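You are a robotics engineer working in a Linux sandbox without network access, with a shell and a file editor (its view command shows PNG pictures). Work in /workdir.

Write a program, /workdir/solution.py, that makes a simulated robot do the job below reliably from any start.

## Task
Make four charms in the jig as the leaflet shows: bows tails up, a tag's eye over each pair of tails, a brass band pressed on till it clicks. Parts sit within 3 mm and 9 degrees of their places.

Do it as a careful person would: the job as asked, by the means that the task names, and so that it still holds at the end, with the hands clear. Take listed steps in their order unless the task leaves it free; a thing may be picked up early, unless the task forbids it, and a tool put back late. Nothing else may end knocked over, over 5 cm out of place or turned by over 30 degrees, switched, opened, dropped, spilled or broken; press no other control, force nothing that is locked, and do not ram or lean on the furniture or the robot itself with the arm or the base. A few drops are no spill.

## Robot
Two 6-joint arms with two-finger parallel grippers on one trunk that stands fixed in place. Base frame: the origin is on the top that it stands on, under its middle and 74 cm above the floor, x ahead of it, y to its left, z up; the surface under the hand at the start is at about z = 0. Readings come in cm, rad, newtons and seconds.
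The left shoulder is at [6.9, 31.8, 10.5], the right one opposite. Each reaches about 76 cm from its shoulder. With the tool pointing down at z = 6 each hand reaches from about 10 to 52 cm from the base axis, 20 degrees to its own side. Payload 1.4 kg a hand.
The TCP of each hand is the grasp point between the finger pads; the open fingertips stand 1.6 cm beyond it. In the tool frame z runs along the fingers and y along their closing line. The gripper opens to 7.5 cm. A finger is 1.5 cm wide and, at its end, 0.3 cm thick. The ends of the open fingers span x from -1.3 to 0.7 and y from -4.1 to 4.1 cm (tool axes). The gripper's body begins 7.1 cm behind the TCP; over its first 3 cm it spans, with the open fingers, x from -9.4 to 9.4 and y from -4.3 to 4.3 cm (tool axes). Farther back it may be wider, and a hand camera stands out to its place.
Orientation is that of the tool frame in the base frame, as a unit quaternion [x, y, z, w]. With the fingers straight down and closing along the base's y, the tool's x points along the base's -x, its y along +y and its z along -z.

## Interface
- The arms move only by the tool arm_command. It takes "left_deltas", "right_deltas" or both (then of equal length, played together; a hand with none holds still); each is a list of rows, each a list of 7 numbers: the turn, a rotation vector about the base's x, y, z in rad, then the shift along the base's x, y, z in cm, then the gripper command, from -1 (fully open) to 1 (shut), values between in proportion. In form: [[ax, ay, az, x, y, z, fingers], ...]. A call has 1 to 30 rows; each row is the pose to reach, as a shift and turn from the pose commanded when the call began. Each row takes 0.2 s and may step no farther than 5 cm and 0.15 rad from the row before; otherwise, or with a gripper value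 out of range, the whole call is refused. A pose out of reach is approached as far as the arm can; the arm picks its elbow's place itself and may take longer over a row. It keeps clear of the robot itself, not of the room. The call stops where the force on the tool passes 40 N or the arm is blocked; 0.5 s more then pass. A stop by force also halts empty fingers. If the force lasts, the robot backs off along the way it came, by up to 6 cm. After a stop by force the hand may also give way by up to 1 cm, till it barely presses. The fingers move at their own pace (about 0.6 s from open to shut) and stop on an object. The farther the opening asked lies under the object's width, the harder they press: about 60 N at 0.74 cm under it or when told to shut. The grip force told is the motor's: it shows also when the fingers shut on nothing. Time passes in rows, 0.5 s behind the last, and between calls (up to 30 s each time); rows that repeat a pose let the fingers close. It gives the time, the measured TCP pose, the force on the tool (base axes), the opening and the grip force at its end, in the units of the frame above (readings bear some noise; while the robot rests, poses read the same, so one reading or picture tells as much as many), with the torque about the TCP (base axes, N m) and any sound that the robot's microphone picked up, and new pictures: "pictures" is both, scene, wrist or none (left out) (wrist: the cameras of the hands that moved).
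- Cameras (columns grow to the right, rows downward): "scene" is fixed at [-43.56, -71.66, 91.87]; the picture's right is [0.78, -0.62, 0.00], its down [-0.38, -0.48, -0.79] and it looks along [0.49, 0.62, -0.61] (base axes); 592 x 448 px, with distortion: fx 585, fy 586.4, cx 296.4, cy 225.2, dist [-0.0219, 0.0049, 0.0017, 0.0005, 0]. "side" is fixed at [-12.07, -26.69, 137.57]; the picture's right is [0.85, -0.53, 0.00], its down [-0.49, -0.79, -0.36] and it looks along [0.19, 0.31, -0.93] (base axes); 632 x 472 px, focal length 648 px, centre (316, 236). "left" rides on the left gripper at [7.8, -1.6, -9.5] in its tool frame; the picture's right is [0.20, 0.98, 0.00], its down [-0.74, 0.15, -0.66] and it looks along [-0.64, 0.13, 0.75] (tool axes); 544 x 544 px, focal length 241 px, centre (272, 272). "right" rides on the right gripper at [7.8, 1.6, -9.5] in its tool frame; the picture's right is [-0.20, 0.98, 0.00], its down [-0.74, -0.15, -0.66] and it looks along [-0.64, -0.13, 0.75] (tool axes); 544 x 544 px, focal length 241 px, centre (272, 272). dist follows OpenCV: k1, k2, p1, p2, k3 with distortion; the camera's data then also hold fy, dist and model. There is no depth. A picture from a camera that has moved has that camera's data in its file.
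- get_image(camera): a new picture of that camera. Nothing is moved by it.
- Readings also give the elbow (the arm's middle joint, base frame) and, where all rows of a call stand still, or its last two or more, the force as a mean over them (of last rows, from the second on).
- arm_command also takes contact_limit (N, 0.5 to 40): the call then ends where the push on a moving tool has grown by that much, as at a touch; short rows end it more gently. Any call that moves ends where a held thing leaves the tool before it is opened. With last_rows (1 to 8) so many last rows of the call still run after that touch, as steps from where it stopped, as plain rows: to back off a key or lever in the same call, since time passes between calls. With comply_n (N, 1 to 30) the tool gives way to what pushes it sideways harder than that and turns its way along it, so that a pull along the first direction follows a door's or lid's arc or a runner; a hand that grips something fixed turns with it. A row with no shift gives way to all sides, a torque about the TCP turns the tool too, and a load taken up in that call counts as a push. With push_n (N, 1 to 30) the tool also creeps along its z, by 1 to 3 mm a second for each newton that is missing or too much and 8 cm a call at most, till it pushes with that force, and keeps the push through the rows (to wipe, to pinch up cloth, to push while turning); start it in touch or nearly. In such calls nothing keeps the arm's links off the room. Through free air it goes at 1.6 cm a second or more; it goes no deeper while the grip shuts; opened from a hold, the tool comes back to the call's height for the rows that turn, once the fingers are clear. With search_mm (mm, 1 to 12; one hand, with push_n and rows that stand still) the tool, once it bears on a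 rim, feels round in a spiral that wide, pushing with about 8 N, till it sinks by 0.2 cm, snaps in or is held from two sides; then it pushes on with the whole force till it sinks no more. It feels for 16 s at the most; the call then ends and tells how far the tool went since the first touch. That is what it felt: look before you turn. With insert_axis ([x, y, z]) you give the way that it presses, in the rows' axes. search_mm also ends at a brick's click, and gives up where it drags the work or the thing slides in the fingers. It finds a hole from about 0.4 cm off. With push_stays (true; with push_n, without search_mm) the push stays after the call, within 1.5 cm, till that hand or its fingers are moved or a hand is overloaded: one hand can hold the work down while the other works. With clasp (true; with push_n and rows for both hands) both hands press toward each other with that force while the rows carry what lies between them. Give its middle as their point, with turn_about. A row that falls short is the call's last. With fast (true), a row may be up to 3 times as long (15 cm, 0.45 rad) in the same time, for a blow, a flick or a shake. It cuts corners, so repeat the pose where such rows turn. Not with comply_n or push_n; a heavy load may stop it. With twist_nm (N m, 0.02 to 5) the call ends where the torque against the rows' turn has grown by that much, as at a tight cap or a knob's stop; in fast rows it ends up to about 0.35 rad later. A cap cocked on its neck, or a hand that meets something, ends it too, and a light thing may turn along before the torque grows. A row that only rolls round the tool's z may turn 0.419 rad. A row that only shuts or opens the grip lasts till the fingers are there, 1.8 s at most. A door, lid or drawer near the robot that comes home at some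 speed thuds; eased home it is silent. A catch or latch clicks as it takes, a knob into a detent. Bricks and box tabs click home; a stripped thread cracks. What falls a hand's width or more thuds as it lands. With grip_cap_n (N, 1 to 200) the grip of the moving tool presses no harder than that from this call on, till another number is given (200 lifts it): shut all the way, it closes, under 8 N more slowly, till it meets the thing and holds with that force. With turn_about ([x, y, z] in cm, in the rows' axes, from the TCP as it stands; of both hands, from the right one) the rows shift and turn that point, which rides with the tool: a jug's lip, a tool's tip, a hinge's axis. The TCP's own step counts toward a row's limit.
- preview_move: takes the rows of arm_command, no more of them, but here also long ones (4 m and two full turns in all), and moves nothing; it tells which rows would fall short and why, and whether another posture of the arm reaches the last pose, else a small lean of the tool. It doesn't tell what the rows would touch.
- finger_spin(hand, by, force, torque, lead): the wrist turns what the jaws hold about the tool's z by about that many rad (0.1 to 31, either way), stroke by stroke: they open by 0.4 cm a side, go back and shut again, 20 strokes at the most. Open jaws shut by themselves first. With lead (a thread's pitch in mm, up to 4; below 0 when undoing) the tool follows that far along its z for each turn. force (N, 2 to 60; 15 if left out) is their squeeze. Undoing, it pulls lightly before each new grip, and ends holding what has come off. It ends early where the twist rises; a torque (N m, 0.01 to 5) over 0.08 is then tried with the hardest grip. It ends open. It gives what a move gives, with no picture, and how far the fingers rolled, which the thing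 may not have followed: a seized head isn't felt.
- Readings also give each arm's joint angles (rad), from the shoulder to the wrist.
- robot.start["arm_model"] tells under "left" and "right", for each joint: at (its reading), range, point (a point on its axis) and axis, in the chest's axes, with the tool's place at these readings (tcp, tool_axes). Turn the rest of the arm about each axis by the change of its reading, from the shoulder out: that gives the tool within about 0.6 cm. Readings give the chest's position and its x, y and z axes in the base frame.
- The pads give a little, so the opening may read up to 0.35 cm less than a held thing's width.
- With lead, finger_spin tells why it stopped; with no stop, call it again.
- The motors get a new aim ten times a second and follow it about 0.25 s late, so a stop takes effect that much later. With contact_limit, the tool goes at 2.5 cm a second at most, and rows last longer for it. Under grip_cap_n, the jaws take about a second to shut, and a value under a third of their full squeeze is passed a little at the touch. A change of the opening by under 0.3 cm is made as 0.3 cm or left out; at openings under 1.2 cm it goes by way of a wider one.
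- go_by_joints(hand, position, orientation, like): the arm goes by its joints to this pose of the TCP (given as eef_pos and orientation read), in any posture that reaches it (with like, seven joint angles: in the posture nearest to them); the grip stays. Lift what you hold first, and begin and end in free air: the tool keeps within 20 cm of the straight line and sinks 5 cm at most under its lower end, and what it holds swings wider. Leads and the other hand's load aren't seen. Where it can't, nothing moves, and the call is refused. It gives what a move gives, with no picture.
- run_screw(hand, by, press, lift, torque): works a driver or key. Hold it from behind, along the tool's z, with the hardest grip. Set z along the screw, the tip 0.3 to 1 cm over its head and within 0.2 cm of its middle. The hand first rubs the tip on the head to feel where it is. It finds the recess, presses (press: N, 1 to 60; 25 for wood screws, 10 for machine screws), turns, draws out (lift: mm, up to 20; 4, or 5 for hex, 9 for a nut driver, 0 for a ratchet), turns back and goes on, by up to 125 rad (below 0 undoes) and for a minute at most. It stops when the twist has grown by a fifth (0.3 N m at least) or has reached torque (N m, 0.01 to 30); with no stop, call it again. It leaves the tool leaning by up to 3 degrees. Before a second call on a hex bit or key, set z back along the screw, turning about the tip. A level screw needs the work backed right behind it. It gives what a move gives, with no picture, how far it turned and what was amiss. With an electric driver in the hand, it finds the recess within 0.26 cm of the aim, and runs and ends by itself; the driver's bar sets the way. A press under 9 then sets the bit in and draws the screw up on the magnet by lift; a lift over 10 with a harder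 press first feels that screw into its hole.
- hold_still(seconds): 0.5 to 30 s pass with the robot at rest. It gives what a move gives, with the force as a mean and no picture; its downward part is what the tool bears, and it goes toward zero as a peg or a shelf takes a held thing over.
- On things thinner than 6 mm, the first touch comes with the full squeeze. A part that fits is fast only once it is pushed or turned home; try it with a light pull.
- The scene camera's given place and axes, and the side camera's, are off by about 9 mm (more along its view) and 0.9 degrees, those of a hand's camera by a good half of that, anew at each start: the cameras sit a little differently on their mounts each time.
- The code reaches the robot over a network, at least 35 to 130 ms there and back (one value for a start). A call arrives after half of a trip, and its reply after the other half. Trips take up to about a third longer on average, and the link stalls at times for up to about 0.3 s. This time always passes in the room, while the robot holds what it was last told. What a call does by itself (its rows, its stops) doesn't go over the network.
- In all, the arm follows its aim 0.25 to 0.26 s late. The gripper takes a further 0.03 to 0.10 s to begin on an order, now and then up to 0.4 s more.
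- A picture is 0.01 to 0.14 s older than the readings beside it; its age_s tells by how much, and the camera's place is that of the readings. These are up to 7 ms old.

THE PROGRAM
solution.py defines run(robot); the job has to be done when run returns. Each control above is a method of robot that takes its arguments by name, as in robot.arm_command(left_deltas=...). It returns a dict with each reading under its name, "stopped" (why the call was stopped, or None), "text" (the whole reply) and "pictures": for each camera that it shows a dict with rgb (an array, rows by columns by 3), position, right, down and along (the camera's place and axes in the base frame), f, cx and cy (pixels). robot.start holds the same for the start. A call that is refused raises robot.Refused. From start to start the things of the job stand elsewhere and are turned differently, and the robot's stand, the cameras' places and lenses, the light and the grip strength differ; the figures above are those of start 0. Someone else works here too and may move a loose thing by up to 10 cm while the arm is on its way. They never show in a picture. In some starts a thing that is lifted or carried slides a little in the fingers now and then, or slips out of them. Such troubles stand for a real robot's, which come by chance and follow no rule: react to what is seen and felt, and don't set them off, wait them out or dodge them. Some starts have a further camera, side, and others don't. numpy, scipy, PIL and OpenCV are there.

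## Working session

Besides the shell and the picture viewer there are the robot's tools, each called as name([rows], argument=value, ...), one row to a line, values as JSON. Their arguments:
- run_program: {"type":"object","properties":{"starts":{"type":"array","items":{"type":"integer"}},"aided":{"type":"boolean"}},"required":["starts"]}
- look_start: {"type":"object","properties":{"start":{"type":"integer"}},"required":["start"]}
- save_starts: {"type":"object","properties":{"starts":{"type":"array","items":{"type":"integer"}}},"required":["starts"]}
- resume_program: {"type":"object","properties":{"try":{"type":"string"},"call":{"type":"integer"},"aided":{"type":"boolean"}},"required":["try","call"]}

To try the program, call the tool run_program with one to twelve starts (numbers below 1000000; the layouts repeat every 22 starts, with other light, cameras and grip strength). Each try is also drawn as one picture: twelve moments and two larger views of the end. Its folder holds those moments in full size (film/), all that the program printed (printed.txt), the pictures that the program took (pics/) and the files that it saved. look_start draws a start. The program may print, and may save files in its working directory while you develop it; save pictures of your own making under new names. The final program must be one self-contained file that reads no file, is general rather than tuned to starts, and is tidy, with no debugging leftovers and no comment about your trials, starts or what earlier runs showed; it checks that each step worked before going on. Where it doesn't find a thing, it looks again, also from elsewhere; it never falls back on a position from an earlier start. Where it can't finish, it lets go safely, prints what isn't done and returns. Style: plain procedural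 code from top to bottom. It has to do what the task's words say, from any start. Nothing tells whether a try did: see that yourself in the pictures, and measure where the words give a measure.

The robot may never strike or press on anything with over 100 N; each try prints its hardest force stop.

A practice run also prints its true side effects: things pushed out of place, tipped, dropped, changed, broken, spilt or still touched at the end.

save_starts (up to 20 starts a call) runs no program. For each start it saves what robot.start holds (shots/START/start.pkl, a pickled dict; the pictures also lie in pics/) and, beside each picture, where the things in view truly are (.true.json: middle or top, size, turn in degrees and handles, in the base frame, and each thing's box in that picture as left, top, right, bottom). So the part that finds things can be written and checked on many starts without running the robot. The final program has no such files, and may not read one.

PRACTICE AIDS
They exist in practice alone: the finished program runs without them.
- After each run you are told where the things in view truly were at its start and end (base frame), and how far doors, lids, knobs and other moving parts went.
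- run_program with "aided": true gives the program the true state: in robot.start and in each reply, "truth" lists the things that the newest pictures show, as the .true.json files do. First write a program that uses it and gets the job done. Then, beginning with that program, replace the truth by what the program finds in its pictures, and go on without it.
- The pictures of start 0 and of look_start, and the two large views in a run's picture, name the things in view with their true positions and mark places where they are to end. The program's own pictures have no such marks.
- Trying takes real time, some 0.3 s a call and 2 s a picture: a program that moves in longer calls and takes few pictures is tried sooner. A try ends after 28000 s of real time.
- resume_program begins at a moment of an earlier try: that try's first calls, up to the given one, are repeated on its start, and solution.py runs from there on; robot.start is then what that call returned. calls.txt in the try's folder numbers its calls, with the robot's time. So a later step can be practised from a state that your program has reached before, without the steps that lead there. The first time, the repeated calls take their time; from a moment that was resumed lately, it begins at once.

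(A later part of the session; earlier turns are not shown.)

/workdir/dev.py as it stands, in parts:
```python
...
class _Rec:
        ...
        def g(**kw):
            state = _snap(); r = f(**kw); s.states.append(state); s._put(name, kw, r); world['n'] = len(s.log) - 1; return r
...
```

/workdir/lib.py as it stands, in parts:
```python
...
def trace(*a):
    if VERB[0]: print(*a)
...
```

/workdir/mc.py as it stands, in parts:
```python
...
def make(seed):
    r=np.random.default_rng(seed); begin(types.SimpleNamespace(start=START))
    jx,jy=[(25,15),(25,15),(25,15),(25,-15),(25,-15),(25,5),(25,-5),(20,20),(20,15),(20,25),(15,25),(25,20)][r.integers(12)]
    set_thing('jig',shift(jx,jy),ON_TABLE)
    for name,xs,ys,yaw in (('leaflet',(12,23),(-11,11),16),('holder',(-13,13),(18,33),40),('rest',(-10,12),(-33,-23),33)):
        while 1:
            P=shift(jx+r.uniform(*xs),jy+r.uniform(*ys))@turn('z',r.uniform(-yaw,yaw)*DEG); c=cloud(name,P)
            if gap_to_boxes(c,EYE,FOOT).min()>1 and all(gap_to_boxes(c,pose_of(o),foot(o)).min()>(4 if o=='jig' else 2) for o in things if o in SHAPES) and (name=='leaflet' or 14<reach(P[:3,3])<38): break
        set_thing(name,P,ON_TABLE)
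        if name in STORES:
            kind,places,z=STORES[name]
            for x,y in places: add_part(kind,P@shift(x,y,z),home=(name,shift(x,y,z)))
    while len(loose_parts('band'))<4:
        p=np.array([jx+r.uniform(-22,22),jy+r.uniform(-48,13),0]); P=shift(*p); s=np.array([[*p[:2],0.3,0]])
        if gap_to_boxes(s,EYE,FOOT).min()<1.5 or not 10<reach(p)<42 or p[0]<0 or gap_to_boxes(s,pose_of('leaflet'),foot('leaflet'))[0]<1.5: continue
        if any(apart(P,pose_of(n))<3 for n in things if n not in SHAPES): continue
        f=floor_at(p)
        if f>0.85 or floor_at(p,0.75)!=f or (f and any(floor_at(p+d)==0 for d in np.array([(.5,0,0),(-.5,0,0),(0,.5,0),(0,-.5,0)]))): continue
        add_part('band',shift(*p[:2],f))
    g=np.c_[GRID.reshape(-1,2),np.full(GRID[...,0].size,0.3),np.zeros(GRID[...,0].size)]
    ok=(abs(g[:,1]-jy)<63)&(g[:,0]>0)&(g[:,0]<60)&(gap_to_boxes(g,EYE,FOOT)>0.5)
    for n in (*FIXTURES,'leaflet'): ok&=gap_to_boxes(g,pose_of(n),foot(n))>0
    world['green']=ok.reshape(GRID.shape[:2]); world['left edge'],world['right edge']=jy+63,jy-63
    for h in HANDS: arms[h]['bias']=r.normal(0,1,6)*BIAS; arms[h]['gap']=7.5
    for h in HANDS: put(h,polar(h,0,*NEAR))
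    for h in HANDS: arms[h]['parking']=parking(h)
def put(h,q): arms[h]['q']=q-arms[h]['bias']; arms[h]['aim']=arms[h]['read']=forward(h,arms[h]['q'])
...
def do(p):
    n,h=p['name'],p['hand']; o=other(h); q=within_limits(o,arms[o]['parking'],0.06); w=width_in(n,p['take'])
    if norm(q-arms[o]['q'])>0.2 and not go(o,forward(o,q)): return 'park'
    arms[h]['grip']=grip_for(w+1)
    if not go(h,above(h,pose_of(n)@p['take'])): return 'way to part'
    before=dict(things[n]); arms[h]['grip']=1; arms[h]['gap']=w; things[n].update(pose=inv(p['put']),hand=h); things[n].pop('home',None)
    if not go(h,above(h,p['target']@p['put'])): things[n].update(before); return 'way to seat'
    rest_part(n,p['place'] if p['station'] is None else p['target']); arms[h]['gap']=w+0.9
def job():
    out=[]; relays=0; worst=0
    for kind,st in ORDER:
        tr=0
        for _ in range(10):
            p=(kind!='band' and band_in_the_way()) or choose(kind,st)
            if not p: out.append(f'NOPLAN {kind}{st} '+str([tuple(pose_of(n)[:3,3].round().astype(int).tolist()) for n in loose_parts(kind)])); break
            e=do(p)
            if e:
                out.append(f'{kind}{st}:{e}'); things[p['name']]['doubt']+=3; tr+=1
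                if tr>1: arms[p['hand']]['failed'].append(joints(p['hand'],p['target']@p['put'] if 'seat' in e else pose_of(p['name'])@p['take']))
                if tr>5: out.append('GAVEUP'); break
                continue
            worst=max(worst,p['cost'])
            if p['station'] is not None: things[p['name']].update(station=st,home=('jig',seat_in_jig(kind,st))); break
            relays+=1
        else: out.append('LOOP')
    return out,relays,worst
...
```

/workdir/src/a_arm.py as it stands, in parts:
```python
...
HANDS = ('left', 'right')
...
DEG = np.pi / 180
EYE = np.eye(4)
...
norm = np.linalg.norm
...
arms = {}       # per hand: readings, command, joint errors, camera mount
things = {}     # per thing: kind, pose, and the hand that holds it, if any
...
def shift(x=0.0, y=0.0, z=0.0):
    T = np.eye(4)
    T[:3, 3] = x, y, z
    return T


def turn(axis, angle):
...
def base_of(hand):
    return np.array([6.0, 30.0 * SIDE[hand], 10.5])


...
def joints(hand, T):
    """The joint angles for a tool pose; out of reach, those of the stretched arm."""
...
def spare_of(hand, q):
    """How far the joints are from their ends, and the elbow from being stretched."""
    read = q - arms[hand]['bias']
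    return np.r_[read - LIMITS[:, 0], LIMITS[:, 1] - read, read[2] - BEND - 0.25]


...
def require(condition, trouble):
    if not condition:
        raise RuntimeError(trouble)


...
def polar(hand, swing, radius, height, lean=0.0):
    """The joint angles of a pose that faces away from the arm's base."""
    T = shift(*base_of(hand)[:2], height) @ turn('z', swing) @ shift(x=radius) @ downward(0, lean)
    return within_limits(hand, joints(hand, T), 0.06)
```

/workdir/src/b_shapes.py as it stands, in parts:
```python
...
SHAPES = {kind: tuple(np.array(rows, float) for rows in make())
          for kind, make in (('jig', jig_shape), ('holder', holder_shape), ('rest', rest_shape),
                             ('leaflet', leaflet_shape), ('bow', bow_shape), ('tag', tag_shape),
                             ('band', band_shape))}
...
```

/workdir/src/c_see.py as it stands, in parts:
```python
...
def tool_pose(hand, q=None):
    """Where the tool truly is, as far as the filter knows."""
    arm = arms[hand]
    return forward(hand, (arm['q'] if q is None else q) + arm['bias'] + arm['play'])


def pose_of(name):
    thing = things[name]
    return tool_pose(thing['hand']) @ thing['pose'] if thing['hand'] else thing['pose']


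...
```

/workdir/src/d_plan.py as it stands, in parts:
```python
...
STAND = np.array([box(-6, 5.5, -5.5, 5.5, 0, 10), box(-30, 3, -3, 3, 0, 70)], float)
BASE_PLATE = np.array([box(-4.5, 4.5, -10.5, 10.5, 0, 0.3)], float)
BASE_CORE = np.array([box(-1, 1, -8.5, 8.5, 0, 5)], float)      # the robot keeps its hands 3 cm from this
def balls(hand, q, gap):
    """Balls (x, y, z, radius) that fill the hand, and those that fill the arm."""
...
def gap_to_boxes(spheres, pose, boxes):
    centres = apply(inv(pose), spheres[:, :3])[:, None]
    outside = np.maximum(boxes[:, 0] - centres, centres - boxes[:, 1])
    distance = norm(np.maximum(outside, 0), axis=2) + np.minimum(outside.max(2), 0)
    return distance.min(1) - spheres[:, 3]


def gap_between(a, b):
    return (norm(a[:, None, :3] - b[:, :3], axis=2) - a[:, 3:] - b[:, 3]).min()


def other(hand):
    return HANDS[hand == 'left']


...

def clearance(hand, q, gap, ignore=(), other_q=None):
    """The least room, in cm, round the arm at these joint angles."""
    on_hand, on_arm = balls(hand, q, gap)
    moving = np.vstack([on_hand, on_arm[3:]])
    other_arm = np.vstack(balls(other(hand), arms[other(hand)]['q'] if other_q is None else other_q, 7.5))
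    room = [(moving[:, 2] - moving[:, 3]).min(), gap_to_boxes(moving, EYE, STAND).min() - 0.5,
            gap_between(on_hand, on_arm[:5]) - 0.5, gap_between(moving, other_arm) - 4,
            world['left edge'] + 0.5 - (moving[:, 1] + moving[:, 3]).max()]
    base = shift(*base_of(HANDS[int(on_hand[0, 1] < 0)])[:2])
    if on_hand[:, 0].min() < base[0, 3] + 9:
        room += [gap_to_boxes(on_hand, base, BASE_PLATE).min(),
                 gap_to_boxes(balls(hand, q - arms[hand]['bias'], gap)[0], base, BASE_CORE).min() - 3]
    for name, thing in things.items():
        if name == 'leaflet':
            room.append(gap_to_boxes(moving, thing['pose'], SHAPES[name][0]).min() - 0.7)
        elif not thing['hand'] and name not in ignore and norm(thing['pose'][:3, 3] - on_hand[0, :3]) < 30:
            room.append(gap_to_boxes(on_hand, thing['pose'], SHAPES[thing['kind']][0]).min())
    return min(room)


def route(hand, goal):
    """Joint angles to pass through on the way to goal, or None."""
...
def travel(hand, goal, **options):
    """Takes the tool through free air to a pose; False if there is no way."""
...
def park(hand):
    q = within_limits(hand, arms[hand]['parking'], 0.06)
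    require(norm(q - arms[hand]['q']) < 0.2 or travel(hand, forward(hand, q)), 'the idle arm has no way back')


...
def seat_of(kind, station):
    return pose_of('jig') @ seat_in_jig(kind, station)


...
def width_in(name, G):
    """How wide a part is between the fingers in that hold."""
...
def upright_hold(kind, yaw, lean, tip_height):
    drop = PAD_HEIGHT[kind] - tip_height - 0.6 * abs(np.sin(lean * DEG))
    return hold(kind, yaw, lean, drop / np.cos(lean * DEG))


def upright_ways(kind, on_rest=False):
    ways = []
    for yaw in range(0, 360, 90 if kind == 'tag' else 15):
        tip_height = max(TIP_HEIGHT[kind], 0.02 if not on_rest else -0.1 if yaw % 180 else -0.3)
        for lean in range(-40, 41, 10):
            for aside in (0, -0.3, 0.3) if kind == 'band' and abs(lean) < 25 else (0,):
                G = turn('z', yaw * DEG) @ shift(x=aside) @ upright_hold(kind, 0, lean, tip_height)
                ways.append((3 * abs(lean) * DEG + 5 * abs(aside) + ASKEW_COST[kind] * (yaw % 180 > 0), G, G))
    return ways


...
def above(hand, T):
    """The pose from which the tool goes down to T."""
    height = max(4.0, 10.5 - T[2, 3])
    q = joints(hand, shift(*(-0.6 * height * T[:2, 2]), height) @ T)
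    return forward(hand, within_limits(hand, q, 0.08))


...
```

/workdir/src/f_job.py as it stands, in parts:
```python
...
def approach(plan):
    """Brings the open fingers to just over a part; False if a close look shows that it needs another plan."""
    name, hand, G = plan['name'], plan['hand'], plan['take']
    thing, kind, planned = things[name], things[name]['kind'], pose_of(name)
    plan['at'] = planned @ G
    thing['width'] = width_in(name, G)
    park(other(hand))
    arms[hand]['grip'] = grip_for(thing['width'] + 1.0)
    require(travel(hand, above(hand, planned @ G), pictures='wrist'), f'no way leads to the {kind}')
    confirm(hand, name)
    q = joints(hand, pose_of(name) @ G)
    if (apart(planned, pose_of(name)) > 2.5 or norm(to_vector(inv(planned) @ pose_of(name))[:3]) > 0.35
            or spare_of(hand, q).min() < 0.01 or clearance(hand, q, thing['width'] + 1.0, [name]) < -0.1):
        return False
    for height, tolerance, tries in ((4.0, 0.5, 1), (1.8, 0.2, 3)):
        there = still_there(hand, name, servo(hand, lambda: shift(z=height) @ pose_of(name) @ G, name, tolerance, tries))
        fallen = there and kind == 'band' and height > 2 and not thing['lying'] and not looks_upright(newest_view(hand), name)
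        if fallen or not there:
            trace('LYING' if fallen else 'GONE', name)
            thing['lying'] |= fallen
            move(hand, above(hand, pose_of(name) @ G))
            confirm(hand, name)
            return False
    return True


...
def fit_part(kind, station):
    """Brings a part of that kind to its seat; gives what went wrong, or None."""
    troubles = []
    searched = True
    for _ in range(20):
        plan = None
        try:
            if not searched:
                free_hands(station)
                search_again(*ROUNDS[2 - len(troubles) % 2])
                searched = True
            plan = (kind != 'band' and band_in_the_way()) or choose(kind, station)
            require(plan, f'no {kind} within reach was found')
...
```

```bash
cd /workdir && cat > g40.py <<'E'
from mc import *
def why(hand,q,gap,ignore,other_q):
    on_hand,on_arm=balls(hand,q,gap); moving=np.vstack([on_hand,on_arm[3:]]); oa=np.vstack(balls(other(hand),other_q,7.5))
    r=dict(floor=(moving[:,2]-moving[:,3]).min(),stand=gap_to_boxes(moving,EYE,STAND).min()-.5,self=gap_between(on_hand,on_arm[:5])-.5,other=gap_between(moving,oa)-4)
    base=shift(*base_of(HANDS[int(on_hand[0,1]<0)])[:2])
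    if on_hand[:,0].min()<base[0,3]+9: r.update(plate=gap_to_boxes(on_hand,base,BASE_PLATE).min(),core=gap_to_boxes(balls(hand,q-arms[hand]['bias'],gap)[0],base,BASE_CORE).min()-3)
    for n,t in things.items():
        if n=='leaflet': g=gap_to_boxes(moving,t['pose'],SHAPES[n][0]); r['leaf%d'%(g.argmin()-len(on_hand))]=g.min()-.7
        elif n not in ignore: r[n]=gap_to_boxes(on_hand,t['pose'],SHAPES[t['kind']][0]).min()
    k=min(r,key=r.get); return k,round(r[k],2)
if __name__=='__main__':
  make(int(sys.argv[1])); st=int(sys.argv[2]); S=seat_of('tag',st); hand='left'
  for yaw in (0,90,180,270):
    for lean in range(-50,51,10):
        G=turn('z',yaw*DEG)@upright_hold('tag',0,lean,-0.1 if yaw%180 else -0.3); T=S@G; o=[]
        for P in (T,shift(z=3.5)@T,above(hand,T)):
            q=joints(hand,P); sp=spare_of(hand,q); o.append(('lim',int(sp.argmin()),round(sp.min(),2)) if sp.min()<0.035 else why(hand,q,width_in('tag 5',G)+.8,[],arms['right']['parking']))
        print(yaw,lean,*o)
E
python3 g40.py 20 1 | sed 's/np.float64//g' | cut -c1-150
```

```text
0 -50 ('leaf7', (-5.15)) ('lim', 9, (0.02)) ('leaf7', (-5.36))
0 -40 ('leaf7', (-4.11)) ('leaf7', (-2.31)) ('leaf7', (-3.85))
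0 -30 ('leaf7', (-1.11)) ('leaf7', (0.62)) ('leaf7', (-0.02))
0 -20 ('self', (-1.47)) ('self', (-0.61)) ('self', (-0.16))
0 -10 ('self', (-2.82)) ('self', (-2.17)) ('self', (-2.38))
0 0 ('self', (-3.06)) ('self', (-3.06)) ('self', (-2.65))
0 10 ('self', (-3.39)) ('self', (-2.5)) ('self', (-2.5))
0 20 ('self', (-2.88)) ('self', (-2.73)) ('self', (-4.04))
0 30 ('self', (-4.69)) ('self', (-4.92)) ('self', (-6.65))
0 40 ('self', (-5.6)) ('self', (-7.24)) ('self', (-2.58))
0 50 ('lim', 5, (-0.56)) ('lim', 5, (-0.56)) ('self', (-3.46))
90 -50 ('self', (-0.94)) ('self', (-2.19)) ('self', (0.3))
90 -40 ('self', (-1.82)) ('self', (-2.59)) ('self', (-0.47))
90 -30 ('self', (-2.5)) ('self', (-2.78)) ('self', (-0.98))
90 -20 ('self', (-2.93)) ('self', (-2.77)) ('self', (-1.19))
90 -10 ('self', (-3.1)) ('self', (-2.86)) ('self', (-1.58))
90 0 ('self', (-3.48)) ('self', (-2.91)) ('self', (-1.71))
90 10 ('self', (-3.76)) ('self', (-2.76)) ('self', (-0.99))
90 20 ('self', (-3.6)) ('self', (-2.55)) ('self', (0.34))
90 30 ('lim', 5, (-0.21)) ('lim', 5, (-0.21)) ('self', (2.06))
90 40 ('lim', 5, (-0.45)) ('lim', 5, (-0.45)) ('self', (3.4))
90 50 ('lim', 5, (-0.64)) ('lim', 5, (-0.64)) ('stand', (2.51))
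180 -50 ('lim', 0, (-0.4)) ('lim', 0, (-0.4)) ('self', (-5.26))
180 -40 ('lim', 0, (-0.34)) ('lim', 0, (-0.34)) ('self', (-5.61))
180 -30 ('lim', 0, (-0.19)) ('lim', 0, (-0.19)) ('self', (-5.73))
180 -20 ('lim', 9, (-0.09)) ('lim', 9, (-0.2)) ('self', (-5.46))
180 -10 ('lim', 11, (-0.33)) ('lim', 11, (-0.33)) ('self', (-5.6))
180 0 ('lim', 11, (-0.76)) ('lim', 11, (-0.76)) ('self', (-3.67))
180 10 ('lim', 11, (-0.9)) ('lim', 11, (-0.9)) ('self', (-0.59))
180 20 ('lim', 11, (-0.96)) ('lim', 11, (-0.96)) ('self', (2.17))
180 30 ('lim', 11, (-1.01)) ('lim', 11, (-1.01)) ('self', (5.42))
180 40 ('lim', 11, (-1.03)) ('lim', 11, (-1.03)) ('leaf7', (3.11))
180 50 ('lim', 11, (-1.05)) ('lim', 11, (-1.05)) ('leaf7', (-1.24))
270 -50 ('jig', (-1.22)) ('self', (-0.29)) ('self', (2.8))
270 -40 ('self', (0.11)) ('self', (-0.82)) ('self', (1.56))
270 -30 ('self', (-0.87)) ('self', (-1.3)) ('self', (0.42))
270 -20 ('self', (-1.77)) ('self', (-1.73)) ('self', (-0.54))
270 -10 ('self', (-2.54)) ('self', (-2.15)) ('self', (-0.97))
270 0 ('self', (-3.11)) ('self', (-2.6)) ('self', (-1.73))
270 10 ('self', (-3.52)) ('self', (-2.86)) ('self', (-1.99))
270 20 ('self', (-3.58)) ('self', (-3.03)) ('self', (-0.43))
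270 30 ('lim', 11, (0.03)) ('lim', 9, (0.02)) ('self', (1.08))
270 40 ('lim', 11, (-0.3)) ('lim', 11, (-0.3)) ('self', (1.57))
270 50 ('lim', 11, (-0.56)) ('lim', 11, (-0.56)) ('self', (2.22))
```

```bash
cd /workdir && python3 - <<'E'
def sub(f,a,b):
    s=open(f).read(); assert s.count(a)==1,(f,a,s.count(a)); open(f,'w').write(s.replace(a,b))
sub('src/d_plan.py',"for lean in range(-40, 41, 10):","for lean in range(-40, 41, 5 if kind == 'tag' else 10):")
E
cat > g41.py <<'E'
# why no route
from g40 import *
import mc
def go(h,T):
    q=joints(h,T)
    if not route(h,q):
        a=arms[h]; s=joints(h,tool_pose(h)); gap=max(min(a['gap'],2.0),(1-a['grip'])*3.76); oq=arms[other(h)]['q']
        print(h,'from',tool_pose(h)[:3,3].round(),s.round(1),why(h,s,gap,[],oq),'to',T[:3,3].round(),q.round(1),why(h,q,gap,[],oq),'spare',spare_of(h,q).min().round(2))
        print('   direct',[why(h,x,gap,[],oq) for x in np.linspace(s,q,8)[1:-1]])
        return False
    put(h,q); return True
mc.go=go
for seed in eval(sys.argv[1]):
    make(seed); print(seed,job())
E
export OMP_NUM_THREADS=1 OPENBLAS_NUM_THREADS=1; (python3 g41.py "[3,9,28]" > v/o1.txt 2>&1 & python3 mc.py "[2,20,26,122]" > v/o2.txt 2>&1; wait);  cat v/o1.txt v/o2.txt | sed 's/np.float64//g' | cut -c1-250 | head -40
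```

```text
left from [22. 28. 11.] [-0.  -0.3  2.1  1.3  1.6 -0.3] ('self', (2.64)) to [ 2. 17. 11.] [-2.1 -0.4  2.2  1.3  1.6  0.8] ('stand', (2.44)) spare 0.23
   direct [('self', (0.69)), ('self', (-0.87)), ('self', (-1.68)), ('self', (-1.48)), ('self', (-0.46)), ('stand', (-0.73))]
left from [13. 49. 16.] [ 1.2 -0.1  1.8  1.5  1.6  0. ] ('self', (3.86)) to [ 2. 17. 11.] [-2.1 -0.4  2.2  1.3  1.6  0.8] ('stand', (2.44)) spare 0.23
   direct [('self', (2.64)), ('self', (1.86)), ('self', (1.2)), ('self', (0.87)), ('self', (1.04)), ('stand', (-1.55))]
left from [13. 49. 16.] [ 1.2 -0.1  1.8  1.5  1.6  0. ] ('self', (3.86)) to [ 2. 17. 11.] [-2.1 -0.4  2.2  1.3  1.6  0.8] ('stand', (2.44)) spare 0.23
   direct [('self', (2.64)), ('self', (1.86)), ('self', (1.2)), ('self', (0.87)), ('self', (1.04)), ('stand', (-1.55))]
3 (['band2:way to part', 'band3:way to part', 'band3:way to part'], 0, (2.0773093203197757))
left from [13. 49. 16.] [ 1.2 -0.1  1.8  1.5  1.6  0. ] ('self', (3.86)) to [ 2.  9. 11.] [-2.3 -0.4  2.3  1.2  1.2  1.7] ('stand', (1.56)) spare 0.26
   direct [('self', (3.32)), ('self', (4.33)), ('self', (6.18)), ('self', (8.49)), ('stand', (6.54)), ('stand', (-3.08))]
left from [13. 49. 16.] [ 1.2 -0.1  1.8  1.5  1.6  0. ] ('self', (3.86)) to [ 2.  9. 11.] [-2.3 -0.4  2.3  1.2  1.2  1.7] ('stand', (1.56)) spare 0.26
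   direct [('self', (3.32)), ('self', (4.33)), ('self', (6.18)), ('self', (8.49)), ('stand', (6.54)), ('stand', (-3.08))]
9 (['band3:way to part', 'band3:way to part'], 0, (3.3375567235049672))
left from [22. 23. 11.] [-0.4 -0.2  2.1  1.3  1.6 -0.1] ('self', (2.29)) to [ 1. 14. 10.] [-2.1 -0.4  2.2  1.3  1.6  1.3] ('stand', (1.49)) spare 0.21
   direct [('self', (0.87)), ('self', (0.67)), ('self', (1.66)), ('self', (3.35)), ('stand', (-2.66)), ('stand', (-1.66))]
left from [20. 17. 11.] [-0.8 -0.4  2.2  1.   1.4 -0.5] ('self', (4.09)) to [ 1. 14. 10.] [-2.1 -0.4  2.2  1.3  1.6  1.3] ('stand', (1.49)) spare 0.21
   direct [('self', (1.15)), ('self', (-0.67)), ('self', (-0.36)), ('stand', (-0.39)), ('stand', (-2.0)), ('stand', (-0.69))]
left from [20. 17. 11.] [-0.8 -0.4  2.2  1.   1.4 -0.5] ('self', (4.09)) to [ 1. 14. 10.] [-2.1 -0.4  2.2  1.3  1.6  1.3] ('stand', (1.49)) spare 0.21
   direct [('self', (1.15)), ('self', (-0.67)), ('self', (-0.36)), ('stand', (-0.39)), ('stand', (-2.0)), ('stand', (-0.69))]
28 (['band2:way to part', 'band3:way to part', 'band3:way to part'], 0, (2.6997789747527023))
2 FAIL jig (15, 25) h (18, 54, -25) r (17, -6, -4) l (30, 32, -13) relays 0 worst 2.6 18s NOPLAN tag0 [(15, 0, 2), (15, -4, 2), (14, -8, 2), (14, -13, 2)] NOPLAN tag1 [(15, 0, 2), (15, -4, 2), (14, -8, 2), (14, -13, 2)]
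20 FAIL jig (15, 25) h (28, 53, -4) r (19, -5, -13) l (32, 17, 1) relays 2 worst 4.6 30s NOPLAN tag1 [(17, -2, 2), (16, -7, 2), (15, -11, 2)]
26 FAIL jig (15, 25) h (16, 56, -13) r (19, -5, -3) l (30, 15, 7) relays 2 worst 4.2 34s NOPLAN tag1 [(16, -3, 2), (15, -8, 2), (15, -12, 2)] band3:way to part band3:way to part
122 FAIL jig (15, 25) h (4, 57, 34) r (14, -5, -11) l (29, 22, -9) relays 1 worst 4.9 29s NOPLAN tag1 [(11, -2, 2), (10, -6, 2), (9, -11, 2)] band2:way to part band3:way to part band3:way to part
```

```bash
cd /workdir && sed -i "s/and (name=='leaflet' or 14<reach(P\[:3,3\])<38): break/and (P[0,3]>33 if name=='leaflet' else 14<reach(P[:3,3])<38): break/" mc.py && export OMP_NUM_THREADS=1 OPENBLAS_NUM_THREADS=1; (timeout 2400 python3 mc.py 200 400 > v/m1.txt 2>&1 & timeout 2400 python3 mc.py 400 600 > v/m2.txt 2>&1; wait); cat v/m1.txt v/m2.txt | wc -l
```

```text
Still running in the background as job /tmp/bash_jobs.1000/8d3e21a68352 (pid 12213).
```

```bash
cd /workdir && cat v/m1.txt v/m2.txt | wc -l; cat v/m1.txt v/m2.txt | grep -v -E "ok.*s$" | cut -c1-260 | head -40; cat v/m1.txt v/m2.txt | awk '{for(i=1;i<=NF;i++) if($i=="worst") print $(i+1)}' | sort -n | tail -12 | tr '\n' ' '
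```

```text
114
207 ok jig (25, 15) h (19, 43, 40) r (27, -17, -11) l (42, 23, 2) relays 0 worst 2.3 26s band1:way to part band3:way to part band3:way to part
215 FAIL jig (15, 25) h (18, 57, 23) r (27, -8, 22) l (33, 33, -5) relays 2 worst 3.0 25s NOPLAN tag1 [(23, -7, 2), (25, -11, 2), (26, -15, 2)]
222 ok jig (25, -15) h (26, 11, -2) r (24, -47, -9) l (45, -10, 12) relays 1 worst 2.8 26s bow3:way to part bow3:way to part bow3:way to part
242 ok jig (20, 15) h (24, 44, 26) r (19, -15, 12) l (42, 13, -12) relays 0 worst 1.6 24s band3:way to part band3:way to part
253 ok jig (20, 20) h (26, 49, 22) r (26, -12, 26) l (39, 11, 6) relays 1 worst 3.3 21s band3:way to part band3:way to part
256 FAIL jig (25, 5) h (37, 32, 32) r (36, -21, -31) l (48, 16, -1) relays 0 worst 2.1 18s NOPLAN band3 [(4, -7, 0)]
406 ok jig (20, 25) h (18, 54, -31) r (24, -7, 24) l (43, 30, 16) relays 0 worst 4.4 26s band3:way to part band3:way to part band3:way to seat band3:way to seat band3:way to seat
422 ok jig (25, -15) h (16, 11, -32) r (21, -43, -3) l (45, -17, -8) relays 0 worst 2.6 24s bow1:way to part bow2:way to part bow2:way to part bow2:way to part bow2:way to part
425 ok jig (25, 15) h (17, 44, 21) r (24, -15, -22) l (39, 6, 7) relays 0 worst 2.5 22s band0:way to part
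435 ok jig (20, 20) h (17, 51, 18) r (23, -9, -1) l (36, 13, 0) relays 0 worst 2.4 28s band1:way to part band3:way to part band3:way to part
449 FAIL jig (15, 25) h (5, 52, 0) r (19, -6, -13) l (34, 22, -1) relays 1 worst 3.4 29s NOPLAN tag1 [(16, -3, 2), (15, -8, 2), (15, -12, 2)]
456 ok jig (25, -15) h (18, 11, 2) r (22, -46, 3) l (42, -23, 8) relays 0 worst 2.4 27s bow2:way to part bow2:way to part bow2:way to part
3.4 3.4 3.4 3.4 3.5 3.5 3.7 3.7 4.2 4.2 4.3 4.4 
```

```bash
cd /workdir && export OMP_NUM_THREADS=1 OPENBLAS_NUM_THREADS=1; python3 g41.py "[222,422,456,406,425,207]" 2>&1 | sed 's/np.float64//g' | awk '!s[$0]++' | cut -c1-230 | head -50
```

```text
right from [ 28. -19.  10.] [0.2 0.  1.9 1.3 1.4 1. ] ('bow 1', (4.22)) to [28. 14. 10.] [1.1 0.8 0.9 1.2 1.6 0.1] ('other', (-0.57)) spare 0.38
   direct [('bow 1', (5.35)), ('bow 4', (6.1)), ('bow 2', (7.25)), ('bow 2', (7.64)), ('holder', (8.13)), ('other', (4.66))]
right from [ 28. -19.  10.] [0.2 0.  1.9 1.3 1.4 1. ] ('bow 1', (4.22)) to [30. 14. 11.] [0.9 0.9 0.7 1.5 1.2 1.7] ('other', (-0.29)) spare 0.08
   direct [('bow 1', (6.17)), ('bow 4', (7.21)), ('leaf7', (7.42)), ('leaf7', (6.15)), ('leaf7', (5.4)), ('other', (4.32))]
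222 (['bow3:way to part', 'bow3:way to part', 'bow3:way to part'], 1, (2.774039302714258))
right from [27. -5. 11.] [0.8 0.4 1.5 1.3 1.6 0.5] ('bow 4', (4.23)) to [21. 13. 11.] [1.1 0.7 0.9 1.5 1.6 1.7] ('other', (-0.09)) spare 0.08
   direct [('bow 4', (4.52)), ('bow 4', (5.94)), ('other', (7.99)), ('other', (5.79)), ('other', (3.8)), ('other', (1.9))]
right from [ 27. -12.  10.] [0.7 0.2 1.7 1.3 1.6 0.2] ('bow 2', (4.18)) to [16. 15. 11.] [1.2 0.7 1.  1.4 1.4 1.8] ('other', (-1.25)) spare 0.15
   direct [('bow 4', (4.63)), ('bow 4', (4.71)), ('bow 4', (7.01)), ('other', (7.1)), ('other', (3.99)), ('other', (1.07))]
right from [ 27. -12.  10.] [0.7 0.2 1.7 1.3 1.6 0.2] ('bow 2', (4.18)) to [21. 13. 11.] [1.1 0.7 0.9 1.5 1.6 1.7] ('other', (-0.09)) spare 0.08
   direct [('bow 4', (4.91)), ('bow 4', (4.81)), ('bow 4', (5.82)), ('bow 4', (8.32)), ('other', (5.39)), ('other', (2.66))]
right from [ 27. -12.  10.] [0.7 0.2 1.7 1.3 1.6 0.2] ('bow 2', (4.18)) to [17. 15. 10.] [ 1.2  0.7  1.   1.4  1.1 -1.3] ('other', (-1.13)) spare 0.21
   direct [('bow 2', (4.95)), ('bow 4', (4.5)), ('bow 4', (5.66)), ('other', (6.95)), ('other', (3.8)), ('other', (0.72))]
right from [ 27. -12.  10.] [0.7 0.2 1.7 1.3 1.6 0.2] ('bow 2', (4.18)) to [21. 12. 11.] [ 1.3  0.7  1.   1.5  1.6 -1.8] ('other', (-1.89)) spare 0.09
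   direct [('bow 2', (4.7)), ('bow 4', (4.8)), ('bow 4', (4.98)), ('other', (5.94)), ('other', (2.9)), ('other', (1.2))]
422 (['bow1:way to part', 'bow2:way to part', 'bow2:way to part', 'bow2:way to part', 'bow2:way to part'], 0, (2.5935778792164843))
right from [ 27. -12.  11.] [0.6 0.2 1.7 1.2 1.6 0.6] ('bow 4', (4.19)) to [16. 14. 11.] [1.2 0.7 1.  1.4 1.4 1.7] ('other', (-1.53)) spare 0.11
   direct [('bow 2', (4.74)), ('bow 2', (4.72)), ('bow 2', (6.65)), ('other', (7.91)), ('other', (4.39)), ('other', (1.17))]
right from [ 27. -12.  11.] [0.6 0.2 1.7 1.2 1.6 0.6] ('bow 4', (4.19)) to [20. 14. 10.] [1.3 0.6 1.1 1.1 1.6 0.2] ('other', (-0.27)) spare 0.45
   direct [('bow 4', (4.76)), ('bow 2', (4.32)), ('bow 2', (5.14)), ('other', (7.67)), ('other', (4.38)), ('other', (1.2))]
456 (['bow2:way to part', 'bow2:way to part', 'bow2:way to part'], 0, (2.4369172240336954))
left from [20. 20. 11.] [-0.9 -0.5  2.3  1.3  1.1 -1.4] ('bow 4', (4.63)) to [ 0.  9. 11.] [-2.3 -0.3  2.3  1.2  1.2  1.6] ('stand', (1.6)) spare 0.19
   direct [('self', (4.38)), ('self', (0.15)), ('self', (-2.42)), ('stand', (-1.95)), ('stand', (-1.23)), ('stand', (0.57))]
left from [ 1. 12. 10.] [-2.2 -0.7  2.4  0.9  1.1 -0.7] ('self', (2.8)) to [19. 14. 10.] [-1.3 -0.3  2.2  1.2  0.9 -1.5] ('stand', (2.25)) spare 0.33
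   direct [('stand', (3.63)), ('stand', (2.25)), ('stand', (0.64)), ('stand', (-0.41)), ('stand', (0.74)), ('stand', (3.15))]
left from [ 1. 12. 10.] [-2.2 -0.7  2.4  0.9  1.1 -0.7] ('self', (2.8)) to [21. 18. 11.] [-0.3 -0.7  2.4  0.9  2.1  0.8] ('self', (1.11)) spare 0.59
   direct [('self', (0.85)), ('self', (-0.74)), ('self', (-1.84)), ('self', (-2.4)), ('self', (-1.77)), ('self', (-0.6))]
left from [ 1.  9. 10.] [-2.4  0.1  2.1  1.3  1.   1. ] ('stand', (1.62)) to [24. 17. 10.] [-0.1  0.2  1.9  1.4  2.1 -0.7] ('bow 3', (4.84)) spare 0.09
   direct [('stand', (-4.75)), ('stand', (-6.45)), ('stand', (-0.03)), ('core', (2.36)), ('bow 3', (3.65)), ('bow 3', (3.43))]
406 (['band3:way to part', 'band3:way to part', 'band3:way to seat', 'band3:way to seat', 'band3:way to seat'], 0, (4.428732667192586))
left from [25. 25. 10.] [-0.2 -0.2  2.1  1.2  1.6 -0.2] ('self', (4.3)) to [ 3. 10. 11.] [-2.2 -0.3  2.2  1.2  1.2  1.4] ('stand', (1.87)) spare 0.26
   direct [('self', (2.34)), ('self', (1.91)), ('self', (3.11)), ('stand', (3.47)), ('stand', (-4.35)), ('stand', (-2.34))]
425 (['band0:way to part'], 0, (2.4863970328129423))
left from [13. 49. 16.] [ 1.2 -0.1  1.8  1.5  1.6  0. ] ('self', (3.86)) to [ 2. 12. 10.] [-2.2 -0.4  2.2  1.3  1.4  1.5] ('stand', (1.97)) spare 0.25
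   direct [('self', (3.05)), ('self', (3.56)), ('self', (4.86)), ('self', (6.63)), ('self', (7.91)), ('stand', (-3.28))]
207 (['band1:way to part', 'band3:way to part', 'band3:way to part'], 0, (2.349410803098244))
```

```bash
cd /workdir && kill -- -$(cat /tmp/bash_jobs.1000/8d3e21a68352/pid); cat v/m1.txt v/m2.txt | grep FAIL | cut -c1-200; cat v/m1.txt v/m2.txt | wc -l; python3 - <<'E'
def sub(f,a,b):
    s=open(f).read(); assert s.count(a)==1,(f,a,s.count(a)); open(f,'w').write(s.replace(a,b))
sub('src/d_plan.py','''def clearance(hand, q, gap, ignore=(), other_q=None):
    """The least room, in cm, round the arm at these joint angles."""
''','''def posture(hand):
    return arms[hand]['q'] + arms[hand]['bias']


def clearance(hand, q, gap, ignore=(), other_q=None):
    """The least room, in cm, round the arm at these joint angles, with the other arm where it is or at other_q."""
''')
sub('src/d_plan.py',"""    other_arm = np.vstack(balls(other(hand), arms[other(hand)]['q'] if other_q is None else other_q, 7.5))
""","""    other_q, margin = (posture(other(hand)), 3) if other_q is None else (other_q, 4)
    other_arm = np.vstack(balls(other(hand), other_q, 7.5))
""")
sub('src/d_plan.py',"gap_between(moving, other_arm) - 4,","gap_between(moving, other_arm) - margin,")
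sub('src/d_plan.py',"require(norm(q - arms[hand]['q']) < 0.2 or travel","require(norm(q - posture(hand)) < 0.06 or travel")
sub('src/f_job.py','''    """Brings the open fingers to just over a part; False if a close look shows that it needs another plan."""''','''    """Brings the open fingers to just over a part; False if the way or a close look calls for another plan."""''')
sub('src/f_job.py',"""    require(travel(hand, above(hand, planned @ G), pictures='wrist'), f'no way leads to the {kind}')
""","""    onward = joints(hand, above(hand, plan['target'] @ plan['put']))
    if not (travel(hand, above(hand, planned @ G), pictures='wrist') and route(hand, onward)):
        trace('NOWAY', name)
        arms[hand]['failed'].append(joints(hand, plan['at']))
        return False
""")
sub('mc.py',"if norm(q-arms[o]['q'])>0.2 and","if norm(q-posture(o))>0.06 and")
sub('mc.py',"""return 'way to part'
""","""return 'way to part'
    if not route(h,joints(h,above(h,p['target']@p['put']))): return 'way onward'
""")
sub('mc.py',"for _ in range(10):","for _ in range(20):")
sub('mc.py',"""            if e:
""","""            if e in ('way to part','way onward'):
                out.append(f'{kind}{st}:{e[4:]}'); things[p['name']]['doubt']+=.3; arms[p['hand']]['failed'].append(joints(p['hand'],pose_of(p['name'])@p['take'])); continue
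            if e:
""")
E
export OMP_NUM_THREADS=1 OPENBLAS_NUM_THREADS=1; (python3 mc.py "[222,422,456,406,425]" > v/o1.txt 2>&1 & python3 mc.py "[207,242,253,435,3,9]" > v/o2.txt 2>&1; wait); cat v/o1.txt v/o2.txt | cut -c1-250
```

```text
215 FAIL jig (15, 25) h (18, 57, 23) r (27, -8, 22) l (33, 33, -5) relays 2 worst 3.0 25s NOPLAN tag1 [(23, -7, 2), (25, -11, 2), (26, -15, 2)]
256 FAIL jig (25, 5) h (37, 32, 32) r (36, -21, -31) l (48, 16, -1) relays 0 worst 2.1 18s NOPLAN band3 [(4, -7, 0)]
262 FAIL jig (20, 15) h (21, 45, -1) r (20, -16, 28) l (38, 24, 9) relays 0 worst 1.3 38s band3:way to part band3:way to part band3:way to part band3:way to part band3:way to part band3:way to part GA
449 FAIL jig (15, 25) h (5, 52, 0) r (19, -6, -13) l (34, 22, -1) relays 1 worst 3.4 29s NOPLAN tag1 [(16, -3, 2), (15, -8, 2), (15, -12, 2)]
463 FAIL jig (20, 15) h (22, 46, -19) r (26, -14, 20) l (35, 10, 15) relays 0 worst 1.4 37s band3:way to part band3:way to part band3:way to part band3:way to part band3:way to part band3:way to part 
131
222 ok jig (25, -15) h (26, 11, -2) r (24, -47, -9) l (45, -10, 12) relays 1 worst 2.1 51s
422 ok jig (25, -15) h (16, 11, -32) r (21, -43, -3) l (45, -17, -8) relays 0 worst 2.2 36s
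456 ok jig (25, -15) h (18, 11, 2) r (22, -46, 3) l (42, -23, 8) relays 0 worst 1.8 50s
406 FAIL jig (20, 25) h (18, 54, -31) r (24, -7, 24) l (43, 30, 16) relays 0 worst 2.1 123s band3:to part band3:onward band3:onward band3:onward band3:onward band3:to part band3:onward band3:onward band3:onward band3:onward band3:onward band3:onward 
425 ok jig (25, 15) h (17, 44, 21) r (24, -15, -22) l (39, 6, 7) relays 0 worst 2.0 64s band0:to part
207 ok jig (25, 15) h (19, 43, 40) r (27, -17, -11) l (42, 23, 2) relays 0 worst 2.2 49s band1:to part
242 ok jig (20, 15) h (24, 44, 26) r (19, -15, 12) l (42, 13, -12) relays 0 worst 1.6 45s band3:to part
253 ok jig (20, 20) h (26, 49, 22) r (26, -12, 26) l (39, 11, 6) relays 1 worst 3.3 53s band3:to part
435 ok jig (20, 20) h (17, 51, 18) r (23, -9, -1) l (36, 13, 0) relays 0 worst 1.5 45s band1:to part
3 ok jig (20, 25) h (11, 54, -31) r (17, -5, 26) l (35, 32, 3) relays 0 worst 1.5 69s band2:to part
9 ok jig (25, 5) h (31, 37, 29) r (35, -28, -4) l (40, 7, 9) relays 0 worst 3.3 60s band3:to part
```

```bash
cd /workdir && cat > g42.py <<'E'
from g40 import *
make(406); h='left'
for sw in (-60,-75,-90,-105,-120):
    print(sw,*[f"{(r,z,l)}:{why(h,polar(h,sw*DEG,r,z,l*DEG),2.2,[],arms['right']['parking'])}" for r,z,l in ((18,15,0),(16,15,0),(15,18,0),(18,20,20),(16,22,15),(20,24,30),(14,20,-10))])
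E
python3 g42.py | sed 's/np.float64//g' | cut -c1-260
```

```text
-60 (18, 15, 0):('self', (2.25)) (16, 15, 0):('self', (0.46)) (15, 18, 0):('self', (0.23)) (18, 20, 20):('self', (-1.11)) (16, 22, 15):('self', (-1.42)) (20, 24, 30):('self', (-0.38)) (14, 20, -10):('self', (3.28))
-75 (18, 15, 0):('self', (2.25)) (16, 15, 0):('self', (0.46)) (15, 18, 0):('self', (0.23)) (18, 20, 20):('self', (-1.11)) (16, 22, 15):('self', (-1.42)) (20, 24, 30):('self', (-0.38)) (14, 20, -10):('self', (3.28))
-90 (18, 15, 0):('stand', (-1.7)) (16, 15, 0):('stand', (-1.7)) (15, 18, 0):('stand', (-1.7)) (18, 20, 20):('self', (-1.11)) (16, 22, 15):('self', (-1.42)) (20, 24, 30):('self', (-0.38)) (14, 20, -10):('stand', (-2.77))
-105 (18, 15, 0):('stand', (-6.1)) (16, 15, 0):('stand', (-4.17)) (15, 18, 0):('stand', (-3.87)) (18, 20, 20):('self', (-1.11)) (16, 22, 15):('self', (-1.42)) (20, 24, 30):('self', (-0.38)) (14, 20, -10):('stand', (-6.92))
-120 (18, 15, 0):('stand', (-3.16)) (16, 15, 0):('stand', (-1.43)) (15, 18, 0):('stand', (-1.16)) (18, 20, 20):('self', (-1.11)) (16, 22, 15):('self', (-1.42)) (20, 24, 30):('self', (-0.38)) (14, 20, -10):('stand', (-3.9))
```

```bash
cd /workdir; cat mk.py; wc -l src/*.py; python3 mk.py; wc -l solution.py; ls; ls runs | tail -20
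```

```text
# builds solution.py: python3 mk.py [extra.py] [try call]   (try call: embeds that moment's state for resume_program)
import sys,glob,pickle,base64
a=sys.argv[1:]; extra=open(a.pop(0)).read() if a and a[0].endswith('.py') else ''
s=''.join(open(f).read() for f in sorted(glob.glob('src/*.py')))
s+='''

_tf = open('trace.txt', 'w')
np.set_printoptions(precision=3, suppress=True, linewidth=200)
def trace(*a):
    print(world.get('n'), *a, file=_tf, flush=True)
    if a[0].isupper(): print(world.get('n'), *a)
'''+extra
if a:
    st=pickle.load(open(f'runs/{a[0]}/states.pkl','rb'))[int(a[1])]
    s+=f'''
def begin(robot):
    import pickle, base64
    t, a, w = pickle.loads(base64.b64decode({base64.b64encode(st)!r}))
    things.update(t); arms.update(a); world.update(w, robot=robot); take_readings(robot.start)
    for x in arms.values(): x.update(aim=x['read'], stopped=True)
def survey(): pass
'''
s+=open('dev.py').read()
compile(s,'solution.py','exec'); open('solution.py','w').write(s)
  194 src/a_arm.py
  145 src/b_shapes.py
  342 src/c_see.py
  320 src/d_plan.py
  338 src/e_find.py
  470 src/f_job.py
 1809 total
1844 solution.py
ba1.py
ba3.py
cu.py
dev.py
ef.py
ev.py
evt.py
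exp_head.py
exp_plan.py
g1.py
g10.py
g11.py
g12.py
g13.py
g14.py
g15.py
g16.py
g17.py
g18.py
g19.py
g2.py
g20.py
g21.py
g22.py
g23.py
g24.py
g25.py
g26.py
g27.py
g28.py
g29.py
g3.py
g30.py
g31.py
g32.py
g33.py
g34.py
g35.py
g36.py
g37.py
g38.py
g39.py
g4.py
g40.py
g41.py
g42.py
g5.py
g6.py
g7.py
g8.py
g9.py
geo.py
jf.py
jl.py
kin2.py
km.py
lay.py
lg.py
lib.py
mc.py
mk.py
montage.py
old
pics
pr.py
replay.py
runs
shots
sl.py
solution.py
src
start0
t1.py
t10.py
t11.py
t12.py
t13.py
t2.py
t3.py
t4.py
t5.py
t6.py
t7.py
t8.py
t9.py
tru.py
tx.py
v
x1.py
x2.py
x3.py
x4.py
x5.py
x_drop.py
x_drop2.py
x_prev.py
026_start122
026_start123
026_start124
026_start125
026_start126
026_start127
026_start128
026_start129
026_start130
026_start131
026_start132
026_start133
027_start10
027_start11
027_start16
027_start3
027_start5
027_start9
028_start3
029_start0
```

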